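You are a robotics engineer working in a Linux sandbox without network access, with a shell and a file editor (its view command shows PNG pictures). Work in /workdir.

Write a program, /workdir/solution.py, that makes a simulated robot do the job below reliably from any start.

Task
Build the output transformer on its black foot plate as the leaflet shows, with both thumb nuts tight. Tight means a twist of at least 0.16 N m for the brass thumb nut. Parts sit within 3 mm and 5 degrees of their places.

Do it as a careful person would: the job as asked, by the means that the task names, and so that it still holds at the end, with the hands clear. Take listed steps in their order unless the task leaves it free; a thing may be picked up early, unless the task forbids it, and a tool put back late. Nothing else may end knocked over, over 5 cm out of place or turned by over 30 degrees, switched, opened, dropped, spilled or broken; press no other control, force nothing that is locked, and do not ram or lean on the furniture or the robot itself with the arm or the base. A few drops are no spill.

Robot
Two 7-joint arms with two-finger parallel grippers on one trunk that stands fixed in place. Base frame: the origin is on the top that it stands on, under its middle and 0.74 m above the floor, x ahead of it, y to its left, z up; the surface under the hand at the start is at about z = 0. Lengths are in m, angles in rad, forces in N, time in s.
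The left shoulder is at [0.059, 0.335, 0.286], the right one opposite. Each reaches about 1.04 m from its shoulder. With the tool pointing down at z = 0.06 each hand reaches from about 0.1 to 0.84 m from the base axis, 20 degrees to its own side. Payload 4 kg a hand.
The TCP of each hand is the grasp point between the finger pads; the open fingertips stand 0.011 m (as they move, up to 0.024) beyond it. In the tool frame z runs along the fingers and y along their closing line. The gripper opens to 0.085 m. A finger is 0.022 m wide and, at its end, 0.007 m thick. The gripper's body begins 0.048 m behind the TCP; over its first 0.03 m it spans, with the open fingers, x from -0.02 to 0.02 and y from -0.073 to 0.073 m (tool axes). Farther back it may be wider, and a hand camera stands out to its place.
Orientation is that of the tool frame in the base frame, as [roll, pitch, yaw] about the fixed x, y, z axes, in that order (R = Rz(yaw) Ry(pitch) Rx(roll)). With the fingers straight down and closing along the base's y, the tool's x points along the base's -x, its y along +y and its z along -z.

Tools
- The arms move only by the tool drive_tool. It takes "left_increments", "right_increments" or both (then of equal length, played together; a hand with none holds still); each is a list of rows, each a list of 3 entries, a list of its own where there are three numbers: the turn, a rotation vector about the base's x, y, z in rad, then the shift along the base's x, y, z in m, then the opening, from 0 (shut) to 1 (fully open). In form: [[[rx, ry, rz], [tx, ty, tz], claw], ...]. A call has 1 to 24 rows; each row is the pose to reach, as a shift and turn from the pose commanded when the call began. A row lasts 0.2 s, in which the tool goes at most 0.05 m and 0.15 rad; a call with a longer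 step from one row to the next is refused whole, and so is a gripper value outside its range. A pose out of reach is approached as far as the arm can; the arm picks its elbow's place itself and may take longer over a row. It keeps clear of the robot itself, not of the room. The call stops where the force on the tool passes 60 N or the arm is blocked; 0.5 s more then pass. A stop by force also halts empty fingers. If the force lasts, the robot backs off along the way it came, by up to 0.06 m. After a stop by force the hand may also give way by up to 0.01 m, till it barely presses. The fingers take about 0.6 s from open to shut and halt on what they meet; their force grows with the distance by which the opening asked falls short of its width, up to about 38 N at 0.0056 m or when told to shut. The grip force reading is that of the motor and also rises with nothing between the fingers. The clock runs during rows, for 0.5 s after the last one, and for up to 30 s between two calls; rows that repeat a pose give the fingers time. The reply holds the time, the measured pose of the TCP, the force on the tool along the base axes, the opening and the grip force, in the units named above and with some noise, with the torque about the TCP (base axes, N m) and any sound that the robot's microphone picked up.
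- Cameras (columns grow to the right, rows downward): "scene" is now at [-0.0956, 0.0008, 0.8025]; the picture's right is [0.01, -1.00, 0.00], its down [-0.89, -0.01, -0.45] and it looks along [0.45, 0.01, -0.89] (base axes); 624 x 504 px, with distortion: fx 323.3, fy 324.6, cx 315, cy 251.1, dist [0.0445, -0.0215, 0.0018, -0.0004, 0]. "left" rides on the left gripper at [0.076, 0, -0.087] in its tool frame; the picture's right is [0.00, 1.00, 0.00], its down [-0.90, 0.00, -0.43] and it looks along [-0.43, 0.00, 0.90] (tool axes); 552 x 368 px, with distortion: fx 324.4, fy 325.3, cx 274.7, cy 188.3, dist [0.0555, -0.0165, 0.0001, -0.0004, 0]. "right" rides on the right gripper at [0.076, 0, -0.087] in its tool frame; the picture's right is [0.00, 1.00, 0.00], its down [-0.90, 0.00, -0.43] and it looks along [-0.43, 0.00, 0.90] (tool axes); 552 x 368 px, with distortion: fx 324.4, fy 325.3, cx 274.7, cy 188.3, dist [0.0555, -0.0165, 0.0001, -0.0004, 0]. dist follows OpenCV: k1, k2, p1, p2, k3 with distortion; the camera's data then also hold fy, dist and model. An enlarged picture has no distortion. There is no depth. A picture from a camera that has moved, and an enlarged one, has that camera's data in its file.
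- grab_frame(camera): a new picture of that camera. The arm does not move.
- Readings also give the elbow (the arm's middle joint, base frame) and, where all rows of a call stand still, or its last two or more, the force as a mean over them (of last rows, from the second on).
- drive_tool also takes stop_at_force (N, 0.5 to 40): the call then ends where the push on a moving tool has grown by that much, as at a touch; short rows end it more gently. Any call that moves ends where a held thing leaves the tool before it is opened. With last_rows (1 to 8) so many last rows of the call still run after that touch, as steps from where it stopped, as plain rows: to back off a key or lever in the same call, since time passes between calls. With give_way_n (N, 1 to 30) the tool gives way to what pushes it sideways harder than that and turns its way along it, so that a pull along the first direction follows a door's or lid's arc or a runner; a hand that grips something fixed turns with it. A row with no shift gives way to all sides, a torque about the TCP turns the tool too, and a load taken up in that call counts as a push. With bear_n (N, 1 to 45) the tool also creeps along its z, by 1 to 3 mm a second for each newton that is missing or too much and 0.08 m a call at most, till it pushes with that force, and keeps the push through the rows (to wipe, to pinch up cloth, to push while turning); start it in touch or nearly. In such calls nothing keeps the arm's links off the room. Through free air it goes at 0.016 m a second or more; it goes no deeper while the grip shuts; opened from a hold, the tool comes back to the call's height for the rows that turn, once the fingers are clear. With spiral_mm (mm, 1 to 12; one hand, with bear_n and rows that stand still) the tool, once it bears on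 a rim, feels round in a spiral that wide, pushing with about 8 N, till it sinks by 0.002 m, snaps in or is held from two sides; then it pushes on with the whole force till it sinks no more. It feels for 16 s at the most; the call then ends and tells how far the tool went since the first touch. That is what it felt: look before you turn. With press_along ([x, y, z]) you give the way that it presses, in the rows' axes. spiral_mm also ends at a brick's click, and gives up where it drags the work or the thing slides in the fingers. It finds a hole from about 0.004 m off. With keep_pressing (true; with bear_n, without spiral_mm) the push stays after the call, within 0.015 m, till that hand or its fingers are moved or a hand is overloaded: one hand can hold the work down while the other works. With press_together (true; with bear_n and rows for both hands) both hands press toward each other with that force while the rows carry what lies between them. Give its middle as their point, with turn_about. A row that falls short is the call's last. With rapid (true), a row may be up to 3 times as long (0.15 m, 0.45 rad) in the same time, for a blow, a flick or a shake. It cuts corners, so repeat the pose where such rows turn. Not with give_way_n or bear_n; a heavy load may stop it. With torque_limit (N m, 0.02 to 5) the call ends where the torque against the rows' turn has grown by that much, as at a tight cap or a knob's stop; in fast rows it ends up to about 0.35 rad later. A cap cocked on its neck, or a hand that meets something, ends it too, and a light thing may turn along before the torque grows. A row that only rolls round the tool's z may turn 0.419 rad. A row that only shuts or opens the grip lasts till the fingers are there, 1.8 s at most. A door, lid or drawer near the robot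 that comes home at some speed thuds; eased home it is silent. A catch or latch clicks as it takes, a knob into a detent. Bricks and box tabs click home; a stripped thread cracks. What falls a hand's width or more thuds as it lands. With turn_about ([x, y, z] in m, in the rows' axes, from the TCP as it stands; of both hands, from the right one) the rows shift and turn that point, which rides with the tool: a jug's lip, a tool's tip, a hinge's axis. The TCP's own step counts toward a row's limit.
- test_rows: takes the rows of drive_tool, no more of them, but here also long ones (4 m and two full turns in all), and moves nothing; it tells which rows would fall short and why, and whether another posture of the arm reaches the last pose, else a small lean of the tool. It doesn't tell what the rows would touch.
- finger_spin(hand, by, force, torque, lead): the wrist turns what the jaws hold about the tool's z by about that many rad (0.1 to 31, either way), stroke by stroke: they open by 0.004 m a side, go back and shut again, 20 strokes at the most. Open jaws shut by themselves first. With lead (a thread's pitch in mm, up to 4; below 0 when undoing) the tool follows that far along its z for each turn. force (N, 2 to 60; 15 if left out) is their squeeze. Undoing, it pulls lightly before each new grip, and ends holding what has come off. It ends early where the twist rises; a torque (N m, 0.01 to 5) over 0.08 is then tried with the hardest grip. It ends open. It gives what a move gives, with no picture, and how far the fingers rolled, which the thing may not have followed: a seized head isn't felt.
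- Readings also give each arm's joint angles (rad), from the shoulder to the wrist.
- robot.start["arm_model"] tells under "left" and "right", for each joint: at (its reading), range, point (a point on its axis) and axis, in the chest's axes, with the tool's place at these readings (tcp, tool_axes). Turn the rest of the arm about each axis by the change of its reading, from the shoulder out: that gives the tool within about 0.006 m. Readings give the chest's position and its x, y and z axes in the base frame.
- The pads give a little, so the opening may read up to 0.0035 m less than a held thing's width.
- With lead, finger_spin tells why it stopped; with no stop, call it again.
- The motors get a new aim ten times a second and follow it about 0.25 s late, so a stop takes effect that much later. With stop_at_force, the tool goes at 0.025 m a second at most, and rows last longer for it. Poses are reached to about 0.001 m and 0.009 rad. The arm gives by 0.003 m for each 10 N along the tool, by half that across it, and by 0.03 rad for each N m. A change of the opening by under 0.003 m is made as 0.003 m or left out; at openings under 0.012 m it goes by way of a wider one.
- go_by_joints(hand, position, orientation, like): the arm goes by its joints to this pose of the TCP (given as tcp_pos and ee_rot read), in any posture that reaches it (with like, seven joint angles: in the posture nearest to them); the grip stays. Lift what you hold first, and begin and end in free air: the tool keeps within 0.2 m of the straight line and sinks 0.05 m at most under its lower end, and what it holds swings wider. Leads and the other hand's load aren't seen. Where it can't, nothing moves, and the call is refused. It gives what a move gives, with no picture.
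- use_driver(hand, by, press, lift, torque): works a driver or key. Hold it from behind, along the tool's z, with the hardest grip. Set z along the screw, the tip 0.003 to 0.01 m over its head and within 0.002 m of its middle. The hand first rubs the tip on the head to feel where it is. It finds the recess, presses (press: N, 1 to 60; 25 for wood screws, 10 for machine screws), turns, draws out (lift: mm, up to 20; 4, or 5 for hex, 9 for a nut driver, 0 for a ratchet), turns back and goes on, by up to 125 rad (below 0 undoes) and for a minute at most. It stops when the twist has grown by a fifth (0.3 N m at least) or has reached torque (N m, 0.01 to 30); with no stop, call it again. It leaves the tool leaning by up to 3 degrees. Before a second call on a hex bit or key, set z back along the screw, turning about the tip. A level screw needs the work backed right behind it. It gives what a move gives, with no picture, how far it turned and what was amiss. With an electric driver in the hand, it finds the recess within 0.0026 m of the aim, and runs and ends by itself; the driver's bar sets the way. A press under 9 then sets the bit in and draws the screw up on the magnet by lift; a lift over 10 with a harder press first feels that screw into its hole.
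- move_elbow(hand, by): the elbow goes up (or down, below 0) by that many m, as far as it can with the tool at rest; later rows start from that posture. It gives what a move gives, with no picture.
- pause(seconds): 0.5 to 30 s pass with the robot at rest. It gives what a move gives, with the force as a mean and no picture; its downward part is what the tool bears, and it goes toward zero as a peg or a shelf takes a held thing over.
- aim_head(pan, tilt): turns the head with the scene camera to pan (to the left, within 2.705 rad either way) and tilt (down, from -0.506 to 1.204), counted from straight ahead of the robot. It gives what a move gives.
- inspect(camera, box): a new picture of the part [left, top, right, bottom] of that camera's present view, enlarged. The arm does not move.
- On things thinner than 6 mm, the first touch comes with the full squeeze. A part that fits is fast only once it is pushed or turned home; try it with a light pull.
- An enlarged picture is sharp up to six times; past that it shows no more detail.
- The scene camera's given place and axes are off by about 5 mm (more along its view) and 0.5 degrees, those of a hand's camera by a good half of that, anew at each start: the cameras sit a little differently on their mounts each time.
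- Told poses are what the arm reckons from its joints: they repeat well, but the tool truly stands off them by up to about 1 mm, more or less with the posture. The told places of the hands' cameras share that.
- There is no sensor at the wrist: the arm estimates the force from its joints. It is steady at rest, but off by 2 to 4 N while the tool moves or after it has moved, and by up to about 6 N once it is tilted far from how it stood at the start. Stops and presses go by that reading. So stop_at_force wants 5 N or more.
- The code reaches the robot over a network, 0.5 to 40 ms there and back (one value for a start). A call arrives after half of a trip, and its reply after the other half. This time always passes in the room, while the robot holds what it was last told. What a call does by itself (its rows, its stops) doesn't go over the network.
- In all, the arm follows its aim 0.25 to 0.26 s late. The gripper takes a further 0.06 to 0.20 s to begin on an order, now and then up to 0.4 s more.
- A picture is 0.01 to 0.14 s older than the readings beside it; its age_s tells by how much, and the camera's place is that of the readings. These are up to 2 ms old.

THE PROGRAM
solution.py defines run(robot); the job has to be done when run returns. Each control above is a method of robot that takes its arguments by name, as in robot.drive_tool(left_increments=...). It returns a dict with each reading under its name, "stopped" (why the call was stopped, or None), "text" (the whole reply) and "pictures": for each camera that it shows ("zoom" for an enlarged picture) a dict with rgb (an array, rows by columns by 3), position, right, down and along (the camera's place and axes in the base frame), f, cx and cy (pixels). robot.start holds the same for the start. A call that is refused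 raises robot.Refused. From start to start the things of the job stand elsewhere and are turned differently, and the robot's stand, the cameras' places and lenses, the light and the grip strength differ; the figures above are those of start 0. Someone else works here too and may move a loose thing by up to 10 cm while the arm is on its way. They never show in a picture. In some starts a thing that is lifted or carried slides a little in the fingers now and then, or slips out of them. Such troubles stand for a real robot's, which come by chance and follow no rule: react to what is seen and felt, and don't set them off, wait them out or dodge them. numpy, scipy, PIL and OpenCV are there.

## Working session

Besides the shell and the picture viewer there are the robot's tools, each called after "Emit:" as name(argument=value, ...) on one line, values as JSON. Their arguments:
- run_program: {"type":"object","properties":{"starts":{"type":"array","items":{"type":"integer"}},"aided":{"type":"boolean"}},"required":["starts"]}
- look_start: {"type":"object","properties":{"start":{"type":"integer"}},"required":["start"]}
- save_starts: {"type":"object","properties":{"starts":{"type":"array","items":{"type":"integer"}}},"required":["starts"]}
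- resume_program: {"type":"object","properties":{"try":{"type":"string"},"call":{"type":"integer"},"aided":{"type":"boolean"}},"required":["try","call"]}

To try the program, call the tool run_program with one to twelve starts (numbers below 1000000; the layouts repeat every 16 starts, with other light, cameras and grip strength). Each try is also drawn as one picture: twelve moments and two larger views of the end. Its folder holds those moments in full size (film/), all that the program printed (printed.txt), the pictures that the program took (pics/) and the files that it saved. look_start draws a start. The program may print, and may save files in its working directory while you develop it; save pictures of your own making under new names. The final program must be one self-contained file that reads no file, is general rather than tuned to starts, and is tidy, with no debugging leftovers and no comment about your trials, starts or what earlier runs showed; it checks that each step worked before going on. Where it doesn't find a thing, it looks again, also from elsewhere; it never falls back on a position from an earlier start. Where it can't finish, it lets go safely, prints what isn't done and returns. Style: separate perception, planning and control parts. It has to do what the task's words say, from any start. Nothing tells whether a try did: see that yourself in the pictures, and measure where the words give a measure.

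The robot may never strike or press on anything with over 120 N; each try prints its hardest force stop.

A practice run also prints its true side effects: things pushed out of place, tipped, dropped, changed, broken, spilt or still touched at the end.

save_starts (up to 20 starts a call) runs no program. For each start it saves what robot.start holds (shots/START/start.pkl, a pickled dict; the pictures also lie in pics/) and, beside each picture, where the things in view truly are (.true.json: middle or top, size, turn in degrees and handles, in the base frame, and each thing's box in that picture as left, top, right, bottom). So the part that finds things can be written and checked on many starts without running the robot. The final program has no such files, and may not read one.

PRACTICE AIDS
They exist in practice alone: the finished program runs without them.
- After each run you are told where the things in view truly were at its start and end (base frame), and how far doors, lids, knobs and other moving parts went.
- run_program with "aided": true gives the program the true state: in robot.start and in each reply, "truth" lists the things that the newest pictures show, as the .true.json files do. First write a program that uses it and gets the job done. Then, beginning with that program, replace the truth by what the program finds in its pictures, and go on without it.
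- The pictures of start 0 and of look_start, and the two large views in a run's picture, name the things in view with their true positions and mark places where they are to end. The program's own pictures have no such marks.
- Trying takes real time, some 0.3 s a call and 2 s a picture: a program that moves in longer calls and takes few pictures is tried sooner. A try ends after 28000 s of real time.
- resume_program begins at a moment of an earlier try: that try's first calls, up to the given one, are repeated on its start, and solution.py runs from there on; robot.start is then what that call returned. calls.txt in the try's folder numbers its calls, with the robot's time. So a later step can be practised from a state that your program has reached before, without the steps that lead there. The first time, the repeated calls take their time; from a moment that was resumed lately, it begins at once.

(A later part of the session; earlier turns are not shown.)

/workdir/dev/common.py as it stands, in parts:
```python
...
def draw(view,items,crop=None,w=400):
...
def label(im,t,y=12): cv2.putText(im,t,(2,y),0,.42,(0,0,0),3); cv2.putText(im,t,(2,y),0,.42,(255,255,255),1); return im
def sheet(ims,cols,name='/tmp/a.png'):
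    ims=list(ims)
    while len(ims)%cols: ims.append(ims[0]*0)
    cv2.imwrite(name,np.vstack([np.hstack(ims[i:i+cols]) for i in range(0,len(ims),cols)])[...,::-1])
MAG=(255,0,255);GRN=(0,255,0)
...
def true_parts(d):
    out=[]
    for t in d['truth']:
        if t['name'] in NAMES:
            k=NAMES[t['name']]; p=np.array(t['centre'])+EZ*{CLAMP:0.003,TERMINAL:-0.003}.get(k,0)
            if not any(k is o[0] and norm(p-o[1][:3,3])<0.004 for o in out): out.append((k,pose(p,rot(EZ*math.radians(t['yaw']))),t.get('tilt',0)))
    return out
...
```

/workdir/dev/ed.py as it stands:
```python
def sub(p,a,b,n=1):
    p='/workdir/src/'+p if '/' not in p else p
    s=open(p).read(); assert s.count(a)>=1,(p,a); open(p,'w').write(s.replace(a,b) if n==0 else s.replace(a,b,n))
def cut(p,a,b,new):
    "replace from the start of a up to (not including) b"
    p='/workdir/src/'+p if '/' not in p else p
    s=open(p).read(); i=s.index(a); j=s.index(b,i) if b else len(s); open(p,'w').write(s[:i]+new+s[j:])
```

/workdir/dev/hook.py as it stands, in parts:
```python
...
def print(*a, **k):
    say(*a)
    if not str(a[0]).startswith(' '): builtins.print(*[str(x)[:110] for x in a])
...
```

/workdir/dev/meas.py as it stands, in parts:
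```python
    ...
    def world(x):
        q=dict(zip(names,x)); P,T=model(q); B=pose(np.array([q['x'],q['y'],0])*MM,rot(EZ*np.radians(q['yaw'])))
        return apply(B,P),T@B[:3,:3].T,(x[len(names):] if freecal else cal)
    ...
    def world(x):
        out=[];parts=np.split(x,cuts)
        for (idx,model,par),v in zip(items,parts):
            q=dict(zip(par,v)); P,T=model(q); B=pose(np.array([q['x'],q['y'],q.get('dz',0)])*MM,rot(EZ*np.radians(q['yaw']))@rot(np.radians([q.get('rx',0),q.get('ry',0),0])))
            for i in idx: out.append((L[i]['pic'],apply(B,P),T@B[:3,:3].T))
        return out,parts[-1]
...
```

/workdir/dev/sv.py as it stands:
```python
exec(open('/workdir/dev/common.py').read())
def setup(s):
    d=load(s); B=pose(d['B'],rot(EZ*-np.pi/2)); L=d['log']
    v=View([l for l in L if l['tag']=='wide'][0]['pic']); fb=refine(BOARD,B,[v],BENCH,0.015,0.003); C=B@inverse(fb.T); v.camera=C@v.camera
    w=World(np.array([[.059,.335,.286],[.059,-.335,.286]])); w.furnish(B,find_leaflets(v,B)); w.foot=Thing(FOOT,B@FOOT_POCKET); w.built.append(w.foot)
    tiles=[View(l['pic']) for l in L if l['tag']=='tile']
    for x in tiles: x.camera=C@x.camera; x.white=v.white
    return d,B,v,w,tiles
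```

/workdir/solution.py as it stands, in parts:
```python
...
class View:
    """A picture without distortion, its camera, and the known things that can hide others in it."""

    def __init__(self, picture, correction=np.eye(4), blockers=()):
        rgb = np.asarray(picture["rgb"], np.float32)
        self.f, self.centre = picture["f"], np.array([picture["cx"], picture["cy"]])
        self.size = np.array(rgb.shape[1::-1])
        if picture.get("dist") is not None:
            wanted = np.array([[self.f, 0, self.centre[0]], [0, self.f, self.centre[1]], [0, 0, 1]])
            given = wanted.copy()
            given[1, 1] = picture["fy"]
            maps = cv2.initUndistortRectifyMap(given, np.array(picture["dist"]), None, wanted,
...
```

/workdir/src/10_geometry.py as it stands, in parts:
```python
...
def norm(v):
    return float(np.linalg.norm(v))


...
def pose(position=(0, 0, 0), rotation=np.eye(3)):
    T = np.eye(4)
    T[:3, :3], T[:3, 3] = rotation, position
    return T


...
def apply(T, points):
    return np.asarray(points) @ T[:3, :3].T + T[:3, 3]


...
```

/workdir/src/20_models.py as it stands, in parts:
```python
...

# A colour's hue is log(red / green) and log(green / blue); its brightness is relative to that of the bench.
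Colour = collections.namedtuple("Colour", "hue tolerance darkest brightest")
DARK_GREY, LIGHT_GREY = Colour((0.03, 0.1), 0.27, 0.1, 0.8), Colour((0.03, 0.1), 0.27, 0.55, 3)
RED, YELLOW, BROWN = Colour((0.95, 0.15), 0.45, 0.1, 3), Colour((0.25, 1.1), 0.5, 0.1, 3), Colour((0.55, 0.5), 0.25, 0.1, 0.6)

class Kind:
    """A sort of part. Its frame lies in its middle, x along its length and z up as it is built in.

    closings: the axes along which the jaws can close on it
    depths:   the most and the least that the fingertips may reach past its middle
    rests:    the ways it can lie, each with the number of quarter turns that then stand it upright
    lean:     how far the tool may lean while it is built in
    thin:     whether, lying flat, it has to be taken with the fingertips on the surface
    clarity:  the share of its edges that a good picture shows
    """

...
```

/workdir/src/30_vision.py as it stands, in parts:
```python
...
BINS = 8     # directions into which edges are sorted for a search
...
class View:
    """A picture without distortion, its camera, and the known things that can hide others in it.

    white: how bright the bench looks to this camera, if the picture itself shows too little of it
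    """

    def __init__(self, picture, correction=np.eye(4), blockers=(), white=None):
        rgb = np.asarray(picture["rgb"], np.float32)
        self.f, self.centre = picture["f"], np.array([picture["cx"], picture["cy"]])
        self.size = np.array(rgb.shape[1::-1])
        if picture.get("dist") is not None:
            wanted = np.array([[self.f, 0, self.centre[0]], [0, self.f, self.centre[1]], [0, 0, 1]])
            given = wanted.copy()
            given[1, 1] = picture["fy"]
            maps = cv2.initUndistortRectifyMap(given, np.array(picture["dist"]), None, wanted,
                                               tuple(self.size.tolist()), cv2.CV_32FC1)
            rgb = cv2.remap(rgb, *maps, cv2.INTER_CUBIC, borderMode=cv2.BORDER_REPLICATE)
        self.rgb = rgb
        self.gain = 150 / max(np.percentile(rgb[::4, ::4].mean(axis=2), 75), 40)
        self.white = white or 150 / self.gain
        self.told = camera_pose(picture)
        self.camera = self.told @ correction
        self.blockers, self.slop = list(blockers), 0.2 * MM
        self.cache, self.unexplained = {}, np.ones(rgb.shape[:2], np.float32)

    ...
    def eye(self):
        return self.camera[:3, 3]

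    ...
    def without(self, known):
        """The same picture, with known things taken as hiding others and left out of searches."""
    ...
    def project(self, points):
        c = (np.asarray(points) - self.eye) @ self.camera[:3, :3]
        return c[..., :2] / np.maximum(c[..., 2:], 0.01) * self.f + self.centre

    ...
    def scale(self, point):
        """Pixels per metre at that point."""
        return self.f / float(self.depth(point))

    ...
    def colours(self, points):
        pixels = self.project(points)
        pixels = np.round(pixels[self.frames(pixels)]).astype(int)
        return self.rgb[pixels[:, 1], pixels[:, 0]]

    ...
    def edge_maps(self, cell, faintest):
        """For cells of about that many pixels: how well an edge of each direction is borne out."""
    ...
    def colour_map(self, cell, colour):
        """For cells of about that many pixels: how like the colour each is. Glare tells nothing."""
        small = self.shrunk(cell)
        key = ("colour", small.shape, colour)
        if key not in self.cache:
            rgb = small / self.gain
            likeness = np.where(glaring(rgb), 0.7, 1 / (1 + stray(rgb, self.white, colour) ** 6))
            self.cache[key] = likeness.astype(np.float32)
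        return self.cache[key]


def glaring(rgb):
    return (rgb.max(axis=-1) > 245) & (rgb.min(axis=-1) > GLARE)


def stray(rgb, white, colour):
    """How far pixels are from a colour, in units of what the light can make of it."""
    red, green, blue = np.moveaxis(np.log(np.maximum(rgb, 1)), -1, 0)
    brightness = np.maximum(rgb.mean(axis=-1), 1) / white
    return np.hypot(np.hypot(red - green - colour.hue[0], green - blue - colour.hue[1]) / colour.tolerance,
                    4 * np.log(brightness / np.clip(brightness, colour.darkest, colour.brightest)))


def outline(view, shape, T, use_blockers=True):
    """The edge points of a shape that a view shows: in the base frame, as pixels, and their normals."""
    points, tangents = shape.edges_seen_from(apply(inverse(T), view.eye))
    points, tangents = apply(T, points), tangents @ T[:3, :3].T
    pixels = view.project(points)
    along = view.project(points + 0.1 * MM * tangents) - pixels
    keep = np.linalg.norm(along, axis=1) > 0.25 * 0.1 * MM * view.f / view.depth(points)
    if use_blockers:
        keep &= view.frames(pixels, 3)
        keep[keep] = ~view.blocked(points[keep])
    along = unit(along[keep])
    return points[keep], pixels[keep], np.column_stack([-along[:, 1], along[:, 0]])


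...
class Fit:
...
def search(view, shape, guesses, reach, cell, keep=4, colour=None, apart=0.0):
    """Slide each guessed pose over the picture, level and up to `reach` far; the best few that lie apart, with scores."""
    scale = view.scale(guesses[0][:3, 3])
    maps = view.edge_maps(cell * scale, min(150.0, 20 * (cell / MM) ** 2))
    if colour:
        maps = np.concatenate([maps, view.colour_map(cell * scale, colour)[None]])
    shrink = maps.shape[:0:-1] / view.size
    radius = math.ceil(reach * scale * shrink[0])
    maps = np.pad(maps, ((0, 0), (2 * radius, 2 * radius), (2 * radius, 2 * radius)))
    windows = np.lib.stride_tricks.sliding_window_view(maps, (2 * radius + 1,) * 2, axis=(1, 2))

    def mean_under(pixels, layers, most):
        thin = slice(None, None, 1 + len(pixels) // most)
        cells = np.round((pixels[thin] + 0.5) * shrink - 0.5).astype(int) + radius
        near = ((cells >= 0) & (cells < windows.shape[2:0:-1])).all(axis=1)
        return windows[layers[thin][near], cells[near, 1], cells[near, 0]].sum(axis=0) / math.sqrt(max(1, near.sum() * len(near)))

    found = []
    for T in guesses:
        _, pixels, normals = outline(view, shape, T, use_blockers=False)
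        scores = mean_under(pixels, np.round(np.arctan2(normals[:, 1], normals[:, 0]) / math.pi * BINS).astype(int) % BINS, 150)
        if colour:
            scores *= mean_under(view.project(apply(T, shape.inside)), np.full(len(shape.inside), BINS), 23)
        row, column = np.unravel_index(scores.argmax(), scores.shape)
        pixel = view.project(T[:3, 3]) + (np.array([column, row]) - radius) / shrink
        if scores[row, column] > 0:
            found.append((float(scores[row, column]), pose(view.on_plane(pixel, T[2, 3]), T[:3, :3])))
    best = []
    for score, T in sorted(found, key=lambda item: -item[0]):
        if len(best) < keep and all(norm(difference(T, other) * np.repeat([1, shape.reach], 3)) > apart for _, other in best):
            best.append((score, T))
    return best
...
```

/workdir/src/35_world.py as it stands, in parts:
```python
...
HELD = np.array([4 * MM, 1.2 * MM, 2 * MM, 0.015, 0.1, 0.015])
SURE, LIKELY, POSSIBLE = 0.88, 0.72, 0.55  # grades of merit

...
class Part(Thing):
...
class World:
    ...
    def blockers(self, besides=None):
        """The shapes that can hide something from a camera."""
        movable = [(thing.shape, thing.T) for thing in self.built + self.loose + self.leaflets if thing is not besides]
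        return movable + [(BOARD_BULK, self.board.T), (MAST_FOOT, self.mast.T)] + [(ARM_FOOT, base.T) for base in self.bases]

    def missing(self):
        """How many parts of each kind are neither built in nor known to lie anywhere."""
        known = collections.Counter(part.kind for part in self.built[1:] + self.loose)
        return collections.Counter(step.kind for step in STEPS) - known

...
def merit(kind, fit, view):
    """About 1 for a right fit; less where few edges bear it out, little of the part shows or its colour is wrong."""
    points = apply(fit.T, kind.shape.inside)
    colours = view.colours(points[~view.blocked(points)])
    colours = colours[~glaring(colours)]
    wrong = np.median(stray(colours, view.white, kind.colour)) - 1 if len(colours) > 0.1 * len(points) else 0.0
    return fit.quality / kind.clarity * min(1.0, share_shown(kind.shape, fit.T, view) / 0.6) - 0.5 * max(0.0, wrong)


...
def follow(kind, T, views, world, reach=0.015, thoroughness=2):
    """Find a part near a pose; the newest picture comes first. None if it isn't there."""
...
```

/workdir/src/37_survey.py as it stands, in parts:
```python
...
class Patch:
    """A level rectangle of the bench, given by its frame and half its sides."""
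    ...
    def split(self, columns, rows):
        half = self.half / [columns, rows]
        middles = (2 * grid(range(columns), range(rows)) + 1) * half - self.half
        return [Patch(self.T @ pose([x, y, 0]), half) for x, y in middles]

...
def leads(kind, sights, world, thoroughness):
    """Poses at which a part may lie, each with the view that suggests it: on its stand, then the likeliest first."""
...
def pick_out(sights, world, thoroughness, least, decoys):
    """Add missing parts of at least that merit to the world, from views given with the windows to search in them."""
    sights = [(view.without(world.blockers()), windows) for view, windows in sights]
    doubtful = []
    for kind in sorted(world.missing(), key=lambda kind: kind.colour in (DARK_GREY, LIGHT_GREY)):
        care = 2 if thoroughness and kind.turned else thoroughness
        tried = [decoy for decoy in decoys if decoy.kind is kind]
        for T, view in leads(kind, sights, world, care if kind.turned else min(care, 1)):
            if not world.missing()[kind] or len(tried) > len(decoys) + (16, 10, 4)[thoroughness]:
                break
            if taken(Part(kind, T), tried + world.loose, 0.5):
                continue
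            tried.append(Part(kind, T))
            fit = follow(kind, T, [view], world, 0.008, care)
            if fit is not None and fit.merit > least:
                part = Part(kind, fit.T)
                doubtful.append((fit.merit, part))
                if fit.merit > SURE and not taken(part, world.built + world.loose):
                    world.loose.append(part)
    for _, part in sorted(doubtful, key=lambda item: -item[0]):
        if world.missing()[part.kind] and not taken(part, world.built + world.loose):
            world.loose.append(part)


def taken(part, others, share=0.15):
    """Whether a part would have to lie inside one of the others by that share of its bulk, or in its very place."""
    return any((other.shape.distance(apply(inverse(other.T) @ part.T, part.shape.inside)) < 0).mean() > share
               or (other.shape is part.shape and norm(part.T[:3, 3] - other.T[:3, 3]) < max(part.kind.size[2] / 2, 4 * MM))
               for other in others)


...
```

```bash
cd /workdir && cat > /tmp/n.py <<'E'
exec(open('/workdir/dev/sv.py').read())
ims=[]
for s,x,y in [(0,162,-55),(11,509,-218)]:
    d,B,v,w,tiles=setup(s)
    k,T,tilt=min(true_parts(d),key=lambda p:norm(p[1][:2,3]*1e3-[x,y]))
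    tiles=[t.without(w.blockers()) for t in tiles]
    wins=Patch(B@pose([0,-.075,0]),(.42,.345)).split(9,6); sights=[(x,[]) for x in tiles]
    for win in wins:
        i=np.argmin([np.abs((x.project(win.middle)-x.size/2)/x.size).max() for x in tiles]); sights[i][1].append(win)
    care=2 if k.turned else 1
    L=list(leads(k,sights,w,care))
    near=[i for i,(P,_) in enumerate(L) if norm(P[:2,3]-T[:2,3])<0.015]; print(s,k.name,near)
    tried=[]
    for i,(P,t) in enumerate(L):
        if taken(Part(k,P),tried,0.5): continue
        tried.append(Part(k,P))
        f=follow(k,P,[t],w,0.008,care)
        im=draw(t,[(k.shape,P if f is None else f.T,MAG),(k.shape,P,GRN)],2.5,260); label(im,'%d #%d '%(s,i)+('' if f is None else 'q%.2f m%.2f'%(f.quality,f.merit))); ims.append(im)
        if len(tried)==12: break
sheet(ims,6)
E
python /tmp/n.py
```

```text
0 core bar []
11 thumb nut [15, 16, 17, 18, 19, 20, 21, 22, 23, 27, 28, 29]
```

View /tmp/a.png

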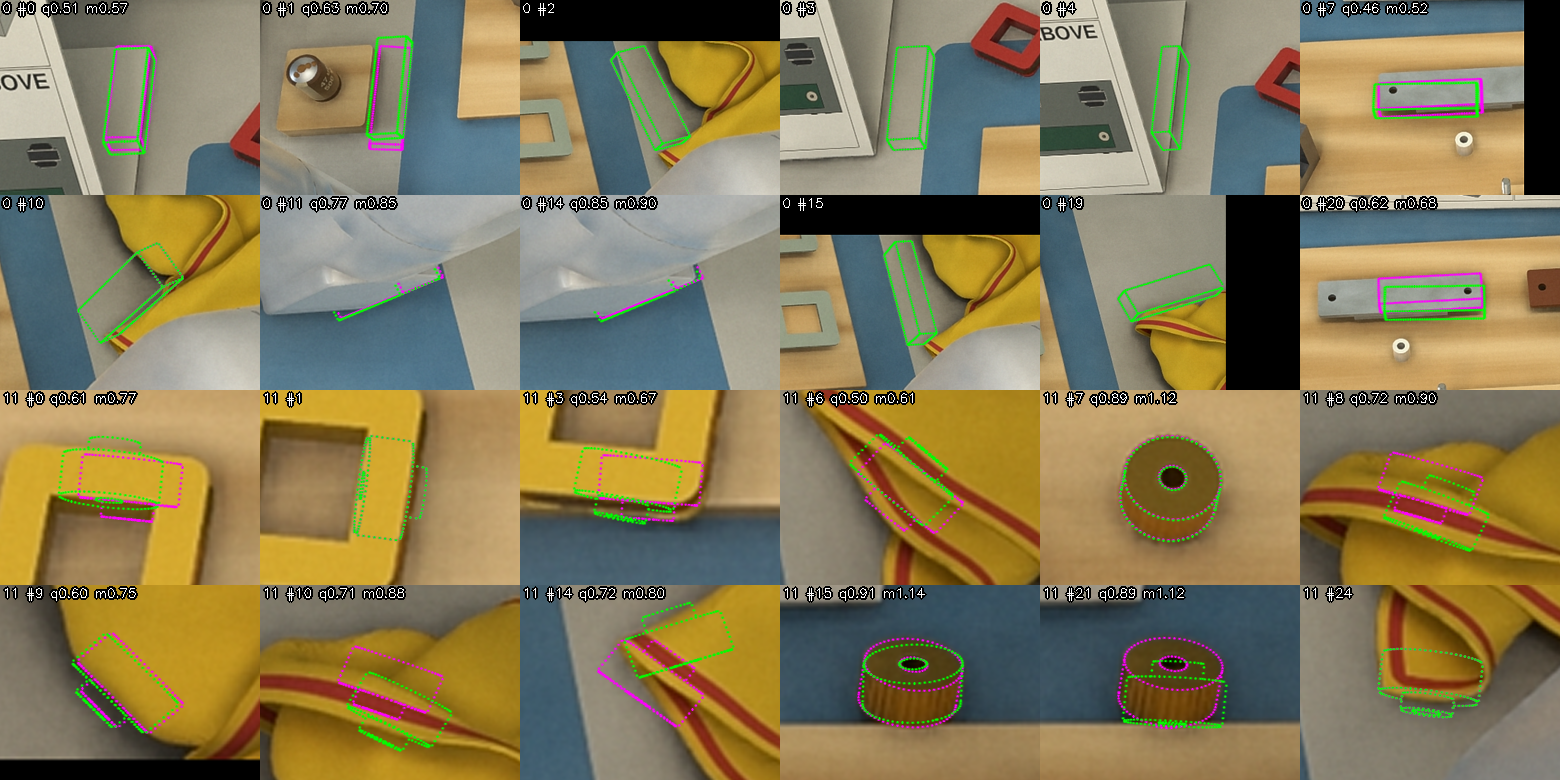

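```bash
cd /workdir && cat > /tmp/n.py <<'E'
exec(open('/workdir/dev/sv.py').read())
ims=[]
for s,x,y in [(0,162,-55),(10,367,554)]:
    d,B,v,w,tiles=setup(s)
    k,T,tilt=min(true_parts(d),key=lambda p:norm(p[1][:2,3]*1e3-[x,y]))
    tiles=[t.without(w.blockers()) for t in tiles]
    t=min(tiles,key=lambda t:np.abs((t.project(T[:3,3])-t.size/2)/t.size).max())
    ims.append(cv2.resize(np.clip(t.rgb*(0.4+0.6*t.unexplained[...,None]),0,255).astype(np.uint8),(520,420)))
    c=0.0025*t.scale(T[:3,3])
    for m in (t.colour_map(c,k.colour)*255,t.edge_maps(c,125).max(0)*500): ims.append(cv2.cvtColor(cv2.resize(np.clip(m,0,255).astype(np.uint8),(520,420)),cv2.COLOR_GRAY2RGB))
    print(v.white,np.median(t.colours(apply(T,k.shape.inside)),axis=0), [(round(a,2)) for a,b in search(t,k.shape,[T],0.01,0.0025,1,k.colour)],[(round(a,2)) for a,b in search(t,k.shape,[T],0.01,0.0025,1)])
sheet(ims,3)
E
python /tmp/n.py
```

```text
158.19566 [191. 191. 182.] [0.07] [0.38]
128.88835 [60. 63. 67.] [0.2] [0.25]
```

View /tmp/a.png

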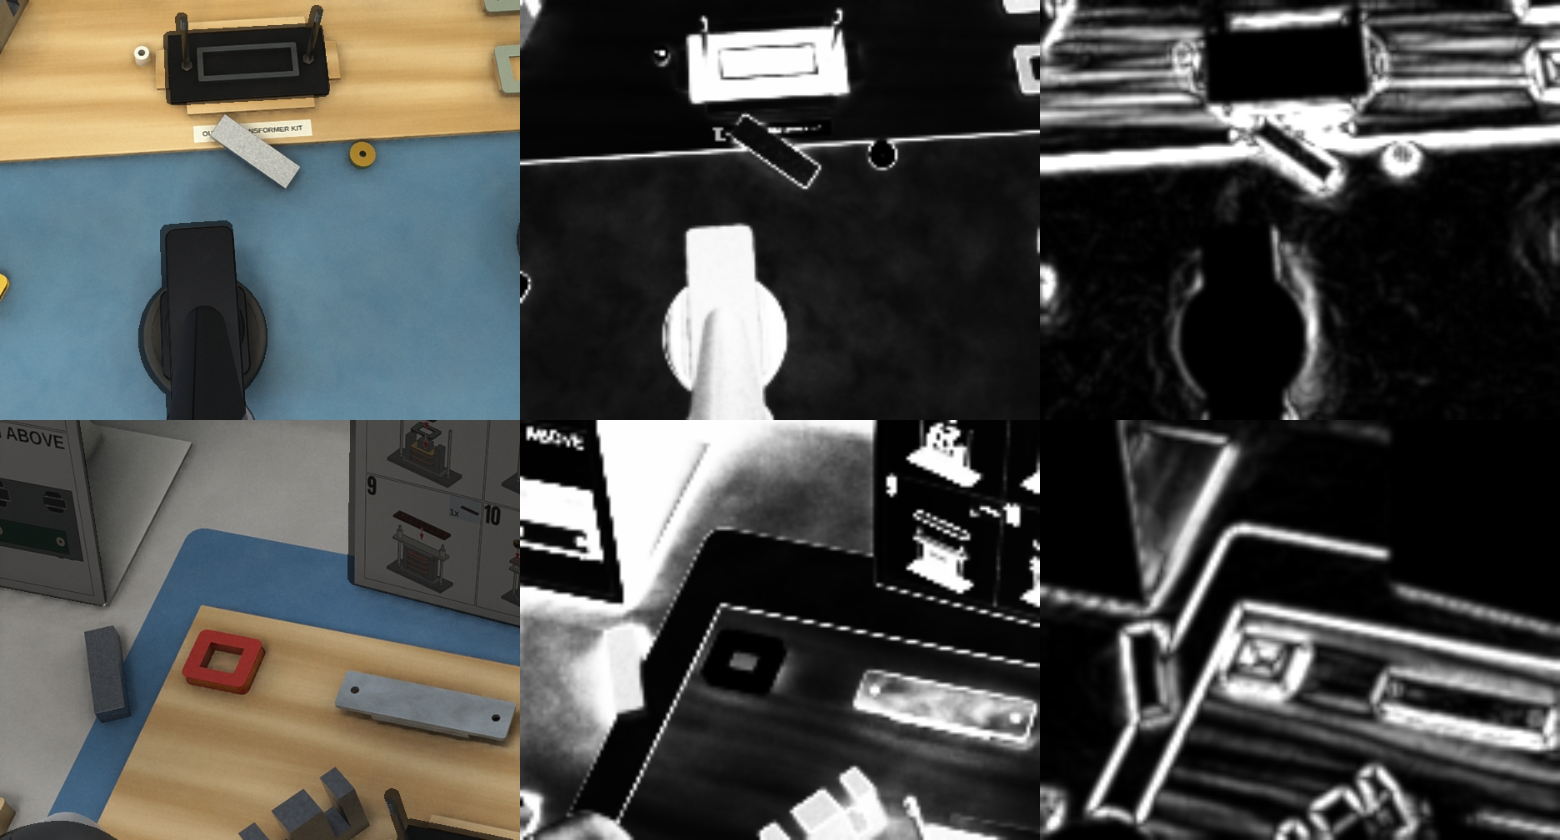

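```bash
cd /workdir && python - <<'E'
exec(open('/workdir/dev/ed.py').read())
p='20_models.py'
cut(p,"# A colour's hue","\n\nclass Kind",'''# Colours as log(red / green), log(green / blue) and how far they may stray with the light.
GREY, RED, YELLOW, BROWN = (0.03, 0.1, 0.27), (0.95, 0.15, 0.45), (0.25, 1.1, 0.5), (0.55, 0.5, 0.25)
''')
sub(p,'DARK_GREY','GREY',0); sub(p,'LIGHT_GREY','GREY',0)
p='30_vision.py'
sub(p,'''    """A picture without distortion, its camera, and the known things that can hide others in it.

    white: how bright the bench looks to this camera, if the picture itself shows too little of it
    """

    def __init__(self, picture, correction=np.eye(4), blockers=(), white=None):''','''    """A picture without distortion, its camera, and the known things that can hide others in it."""

    def __init__(self, picture, correction=np.eye(4), blockers=()):''')
sub(p,"        self.white = white or 150 / self.gain\n","")
sub(p,"            rgb = small / self.gain\n            likeness = np.where(glaring(rgb), 0.7, 1 / (1 + stray(rgb, self.white, colour) ** 6))\n","            likeness = np.where(glaring(small / self.gain), 0.7, 1 / (1 + stray(small, colour) ** 6))\n")
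cut(p,"def stray(rgb, white, colour):","\n\ndef outline",'''def stray(rgb, colour):
    """How far pixels are from a colour, in units of what the light can make of it."""
    red, green, blue = np.moveaxis(np.log(np.maximum(rgb, 1)), -1, 0)
    return np.hypot(red - green - colour[0], green - blue - colour[1]) / colour[2]
''')
cut(p,"        scores = mean_under(pixels, np.round(","        row, column =",'''        angles = np.arctan2(normals[:, 1], normals[:, 0])
        layers = np.round(angles / math.pi * BINS).astype(int) % BINS
        if colour:
            lengthwise = np.cos(2 * angles - np.angle(np.exp(2j * angles).sum())) > 0
            along, across = (np.maximum(mean_under(pixels[which], layers[which], 70), 0) for which in (lengthwise, ~lengthwise))
            scores = np.sqrt(along * across) * mean_under(view.project(apply(T, shape.inside)), np.full(len(shape.inside), BINS), 23)
        else:
            scores = mean_under(pixels, layers, 150)
''')
sub(p,'''    """Slide each guessed pose over the picture, level and up to `reach` far; the best few that lie apart, with scores."""
''','''    """Slide each guessed pose over the picture, level and up to `reach` far; the best few that lie apart, with scores.

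    Given a colour, the shape must be filled with it, and its edges must be borne out both along and across.
    """
''')
p='35_world.py'
sub(p,"stray(colours, view.white, kind.colour)","stray(colours, kind.colour)")
sub(p,"SURE, LIKELY, POSSIBLE = 0.88, 0.72, 0.55  # grades of merit","CERTAIN, SURE, LIKELY, POSSIBLE = 0.97, 0.88, 0.72, 0.55  # grades of merit")
p='37_survey.py'
sub(p,"kind.colour in (DARK_GREY, LIGHT_GREY)","kind.colour is GREY")
sub(p,'''                doubtful.append((fit.merit, part))
                if fit.merit > SURE and''','''                doubtful.append((fit.merit - 0.2 * taken(part, [world.clutter], 0.5), part))
                if doubtful[-1][0] > CERTAIN and''')
sub(p,'''    for _, part in sorted(doubtful, key=lambda item: -item[0]):
        if world.missing()[part.kind] and not taken(part, world.built + world.loose):''','''    for worth, part in sorted(doubtful, key=lambda item: -item[0]):
        if worth > least and world.missing()[part.kind] and not taken(part, world.built + world.loose + world.bases):''')
sub('/workdir/dev/sv.py',"; x.white=v.white","")
E
bash dev/par.sh dev/surv.py
```

```text
0 ['3 in 20s', '0 in 12s'] | OFF core bar [162. -56.   9.] 5mm tilt 8/12 
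1 ['2 in 14s', '0 in 2s'] | OFF thumb nut [207.  68.   6.] 7mm tilt 8/47 
3 ['1 in 15s', '0 in 8s'] 
4 ['1 in 20s', '1 in 8s'] | miss red coil [150. 484.   6.] 0 
6 ['2 in 20s', '0 in 11s'] | OFF yellow coil [409. 427.   1.] 13mm tilt 8/11 
7 ['1 in 20s', '0 in 17s'] 
8 ['3 in 15s', '2 in 16s'] | OFF spacer [ 380. -130.    4.] 5mm tilt 97/90 | miss yellow coil [459. 477.  12.] 16 | miss red coil [175. 519.  12.] 10 
10 ['0 in 18s'] | OFF red coil [ -6. 422.   0.] 6mm tilt 1/0 
11 ['2 in 18s', '0 in 12s'] | OFF red coil [138.  69.  -0.] 6mm tilt 3/0 | OFF thumb nut [ 505. -220.   12.] 5mm tilt 20/21 
14 ['2 in 19s', '0 in 12s'] | OFF thumb nut [ 505. -200.   16.] 6mm tilt 53/55 
```

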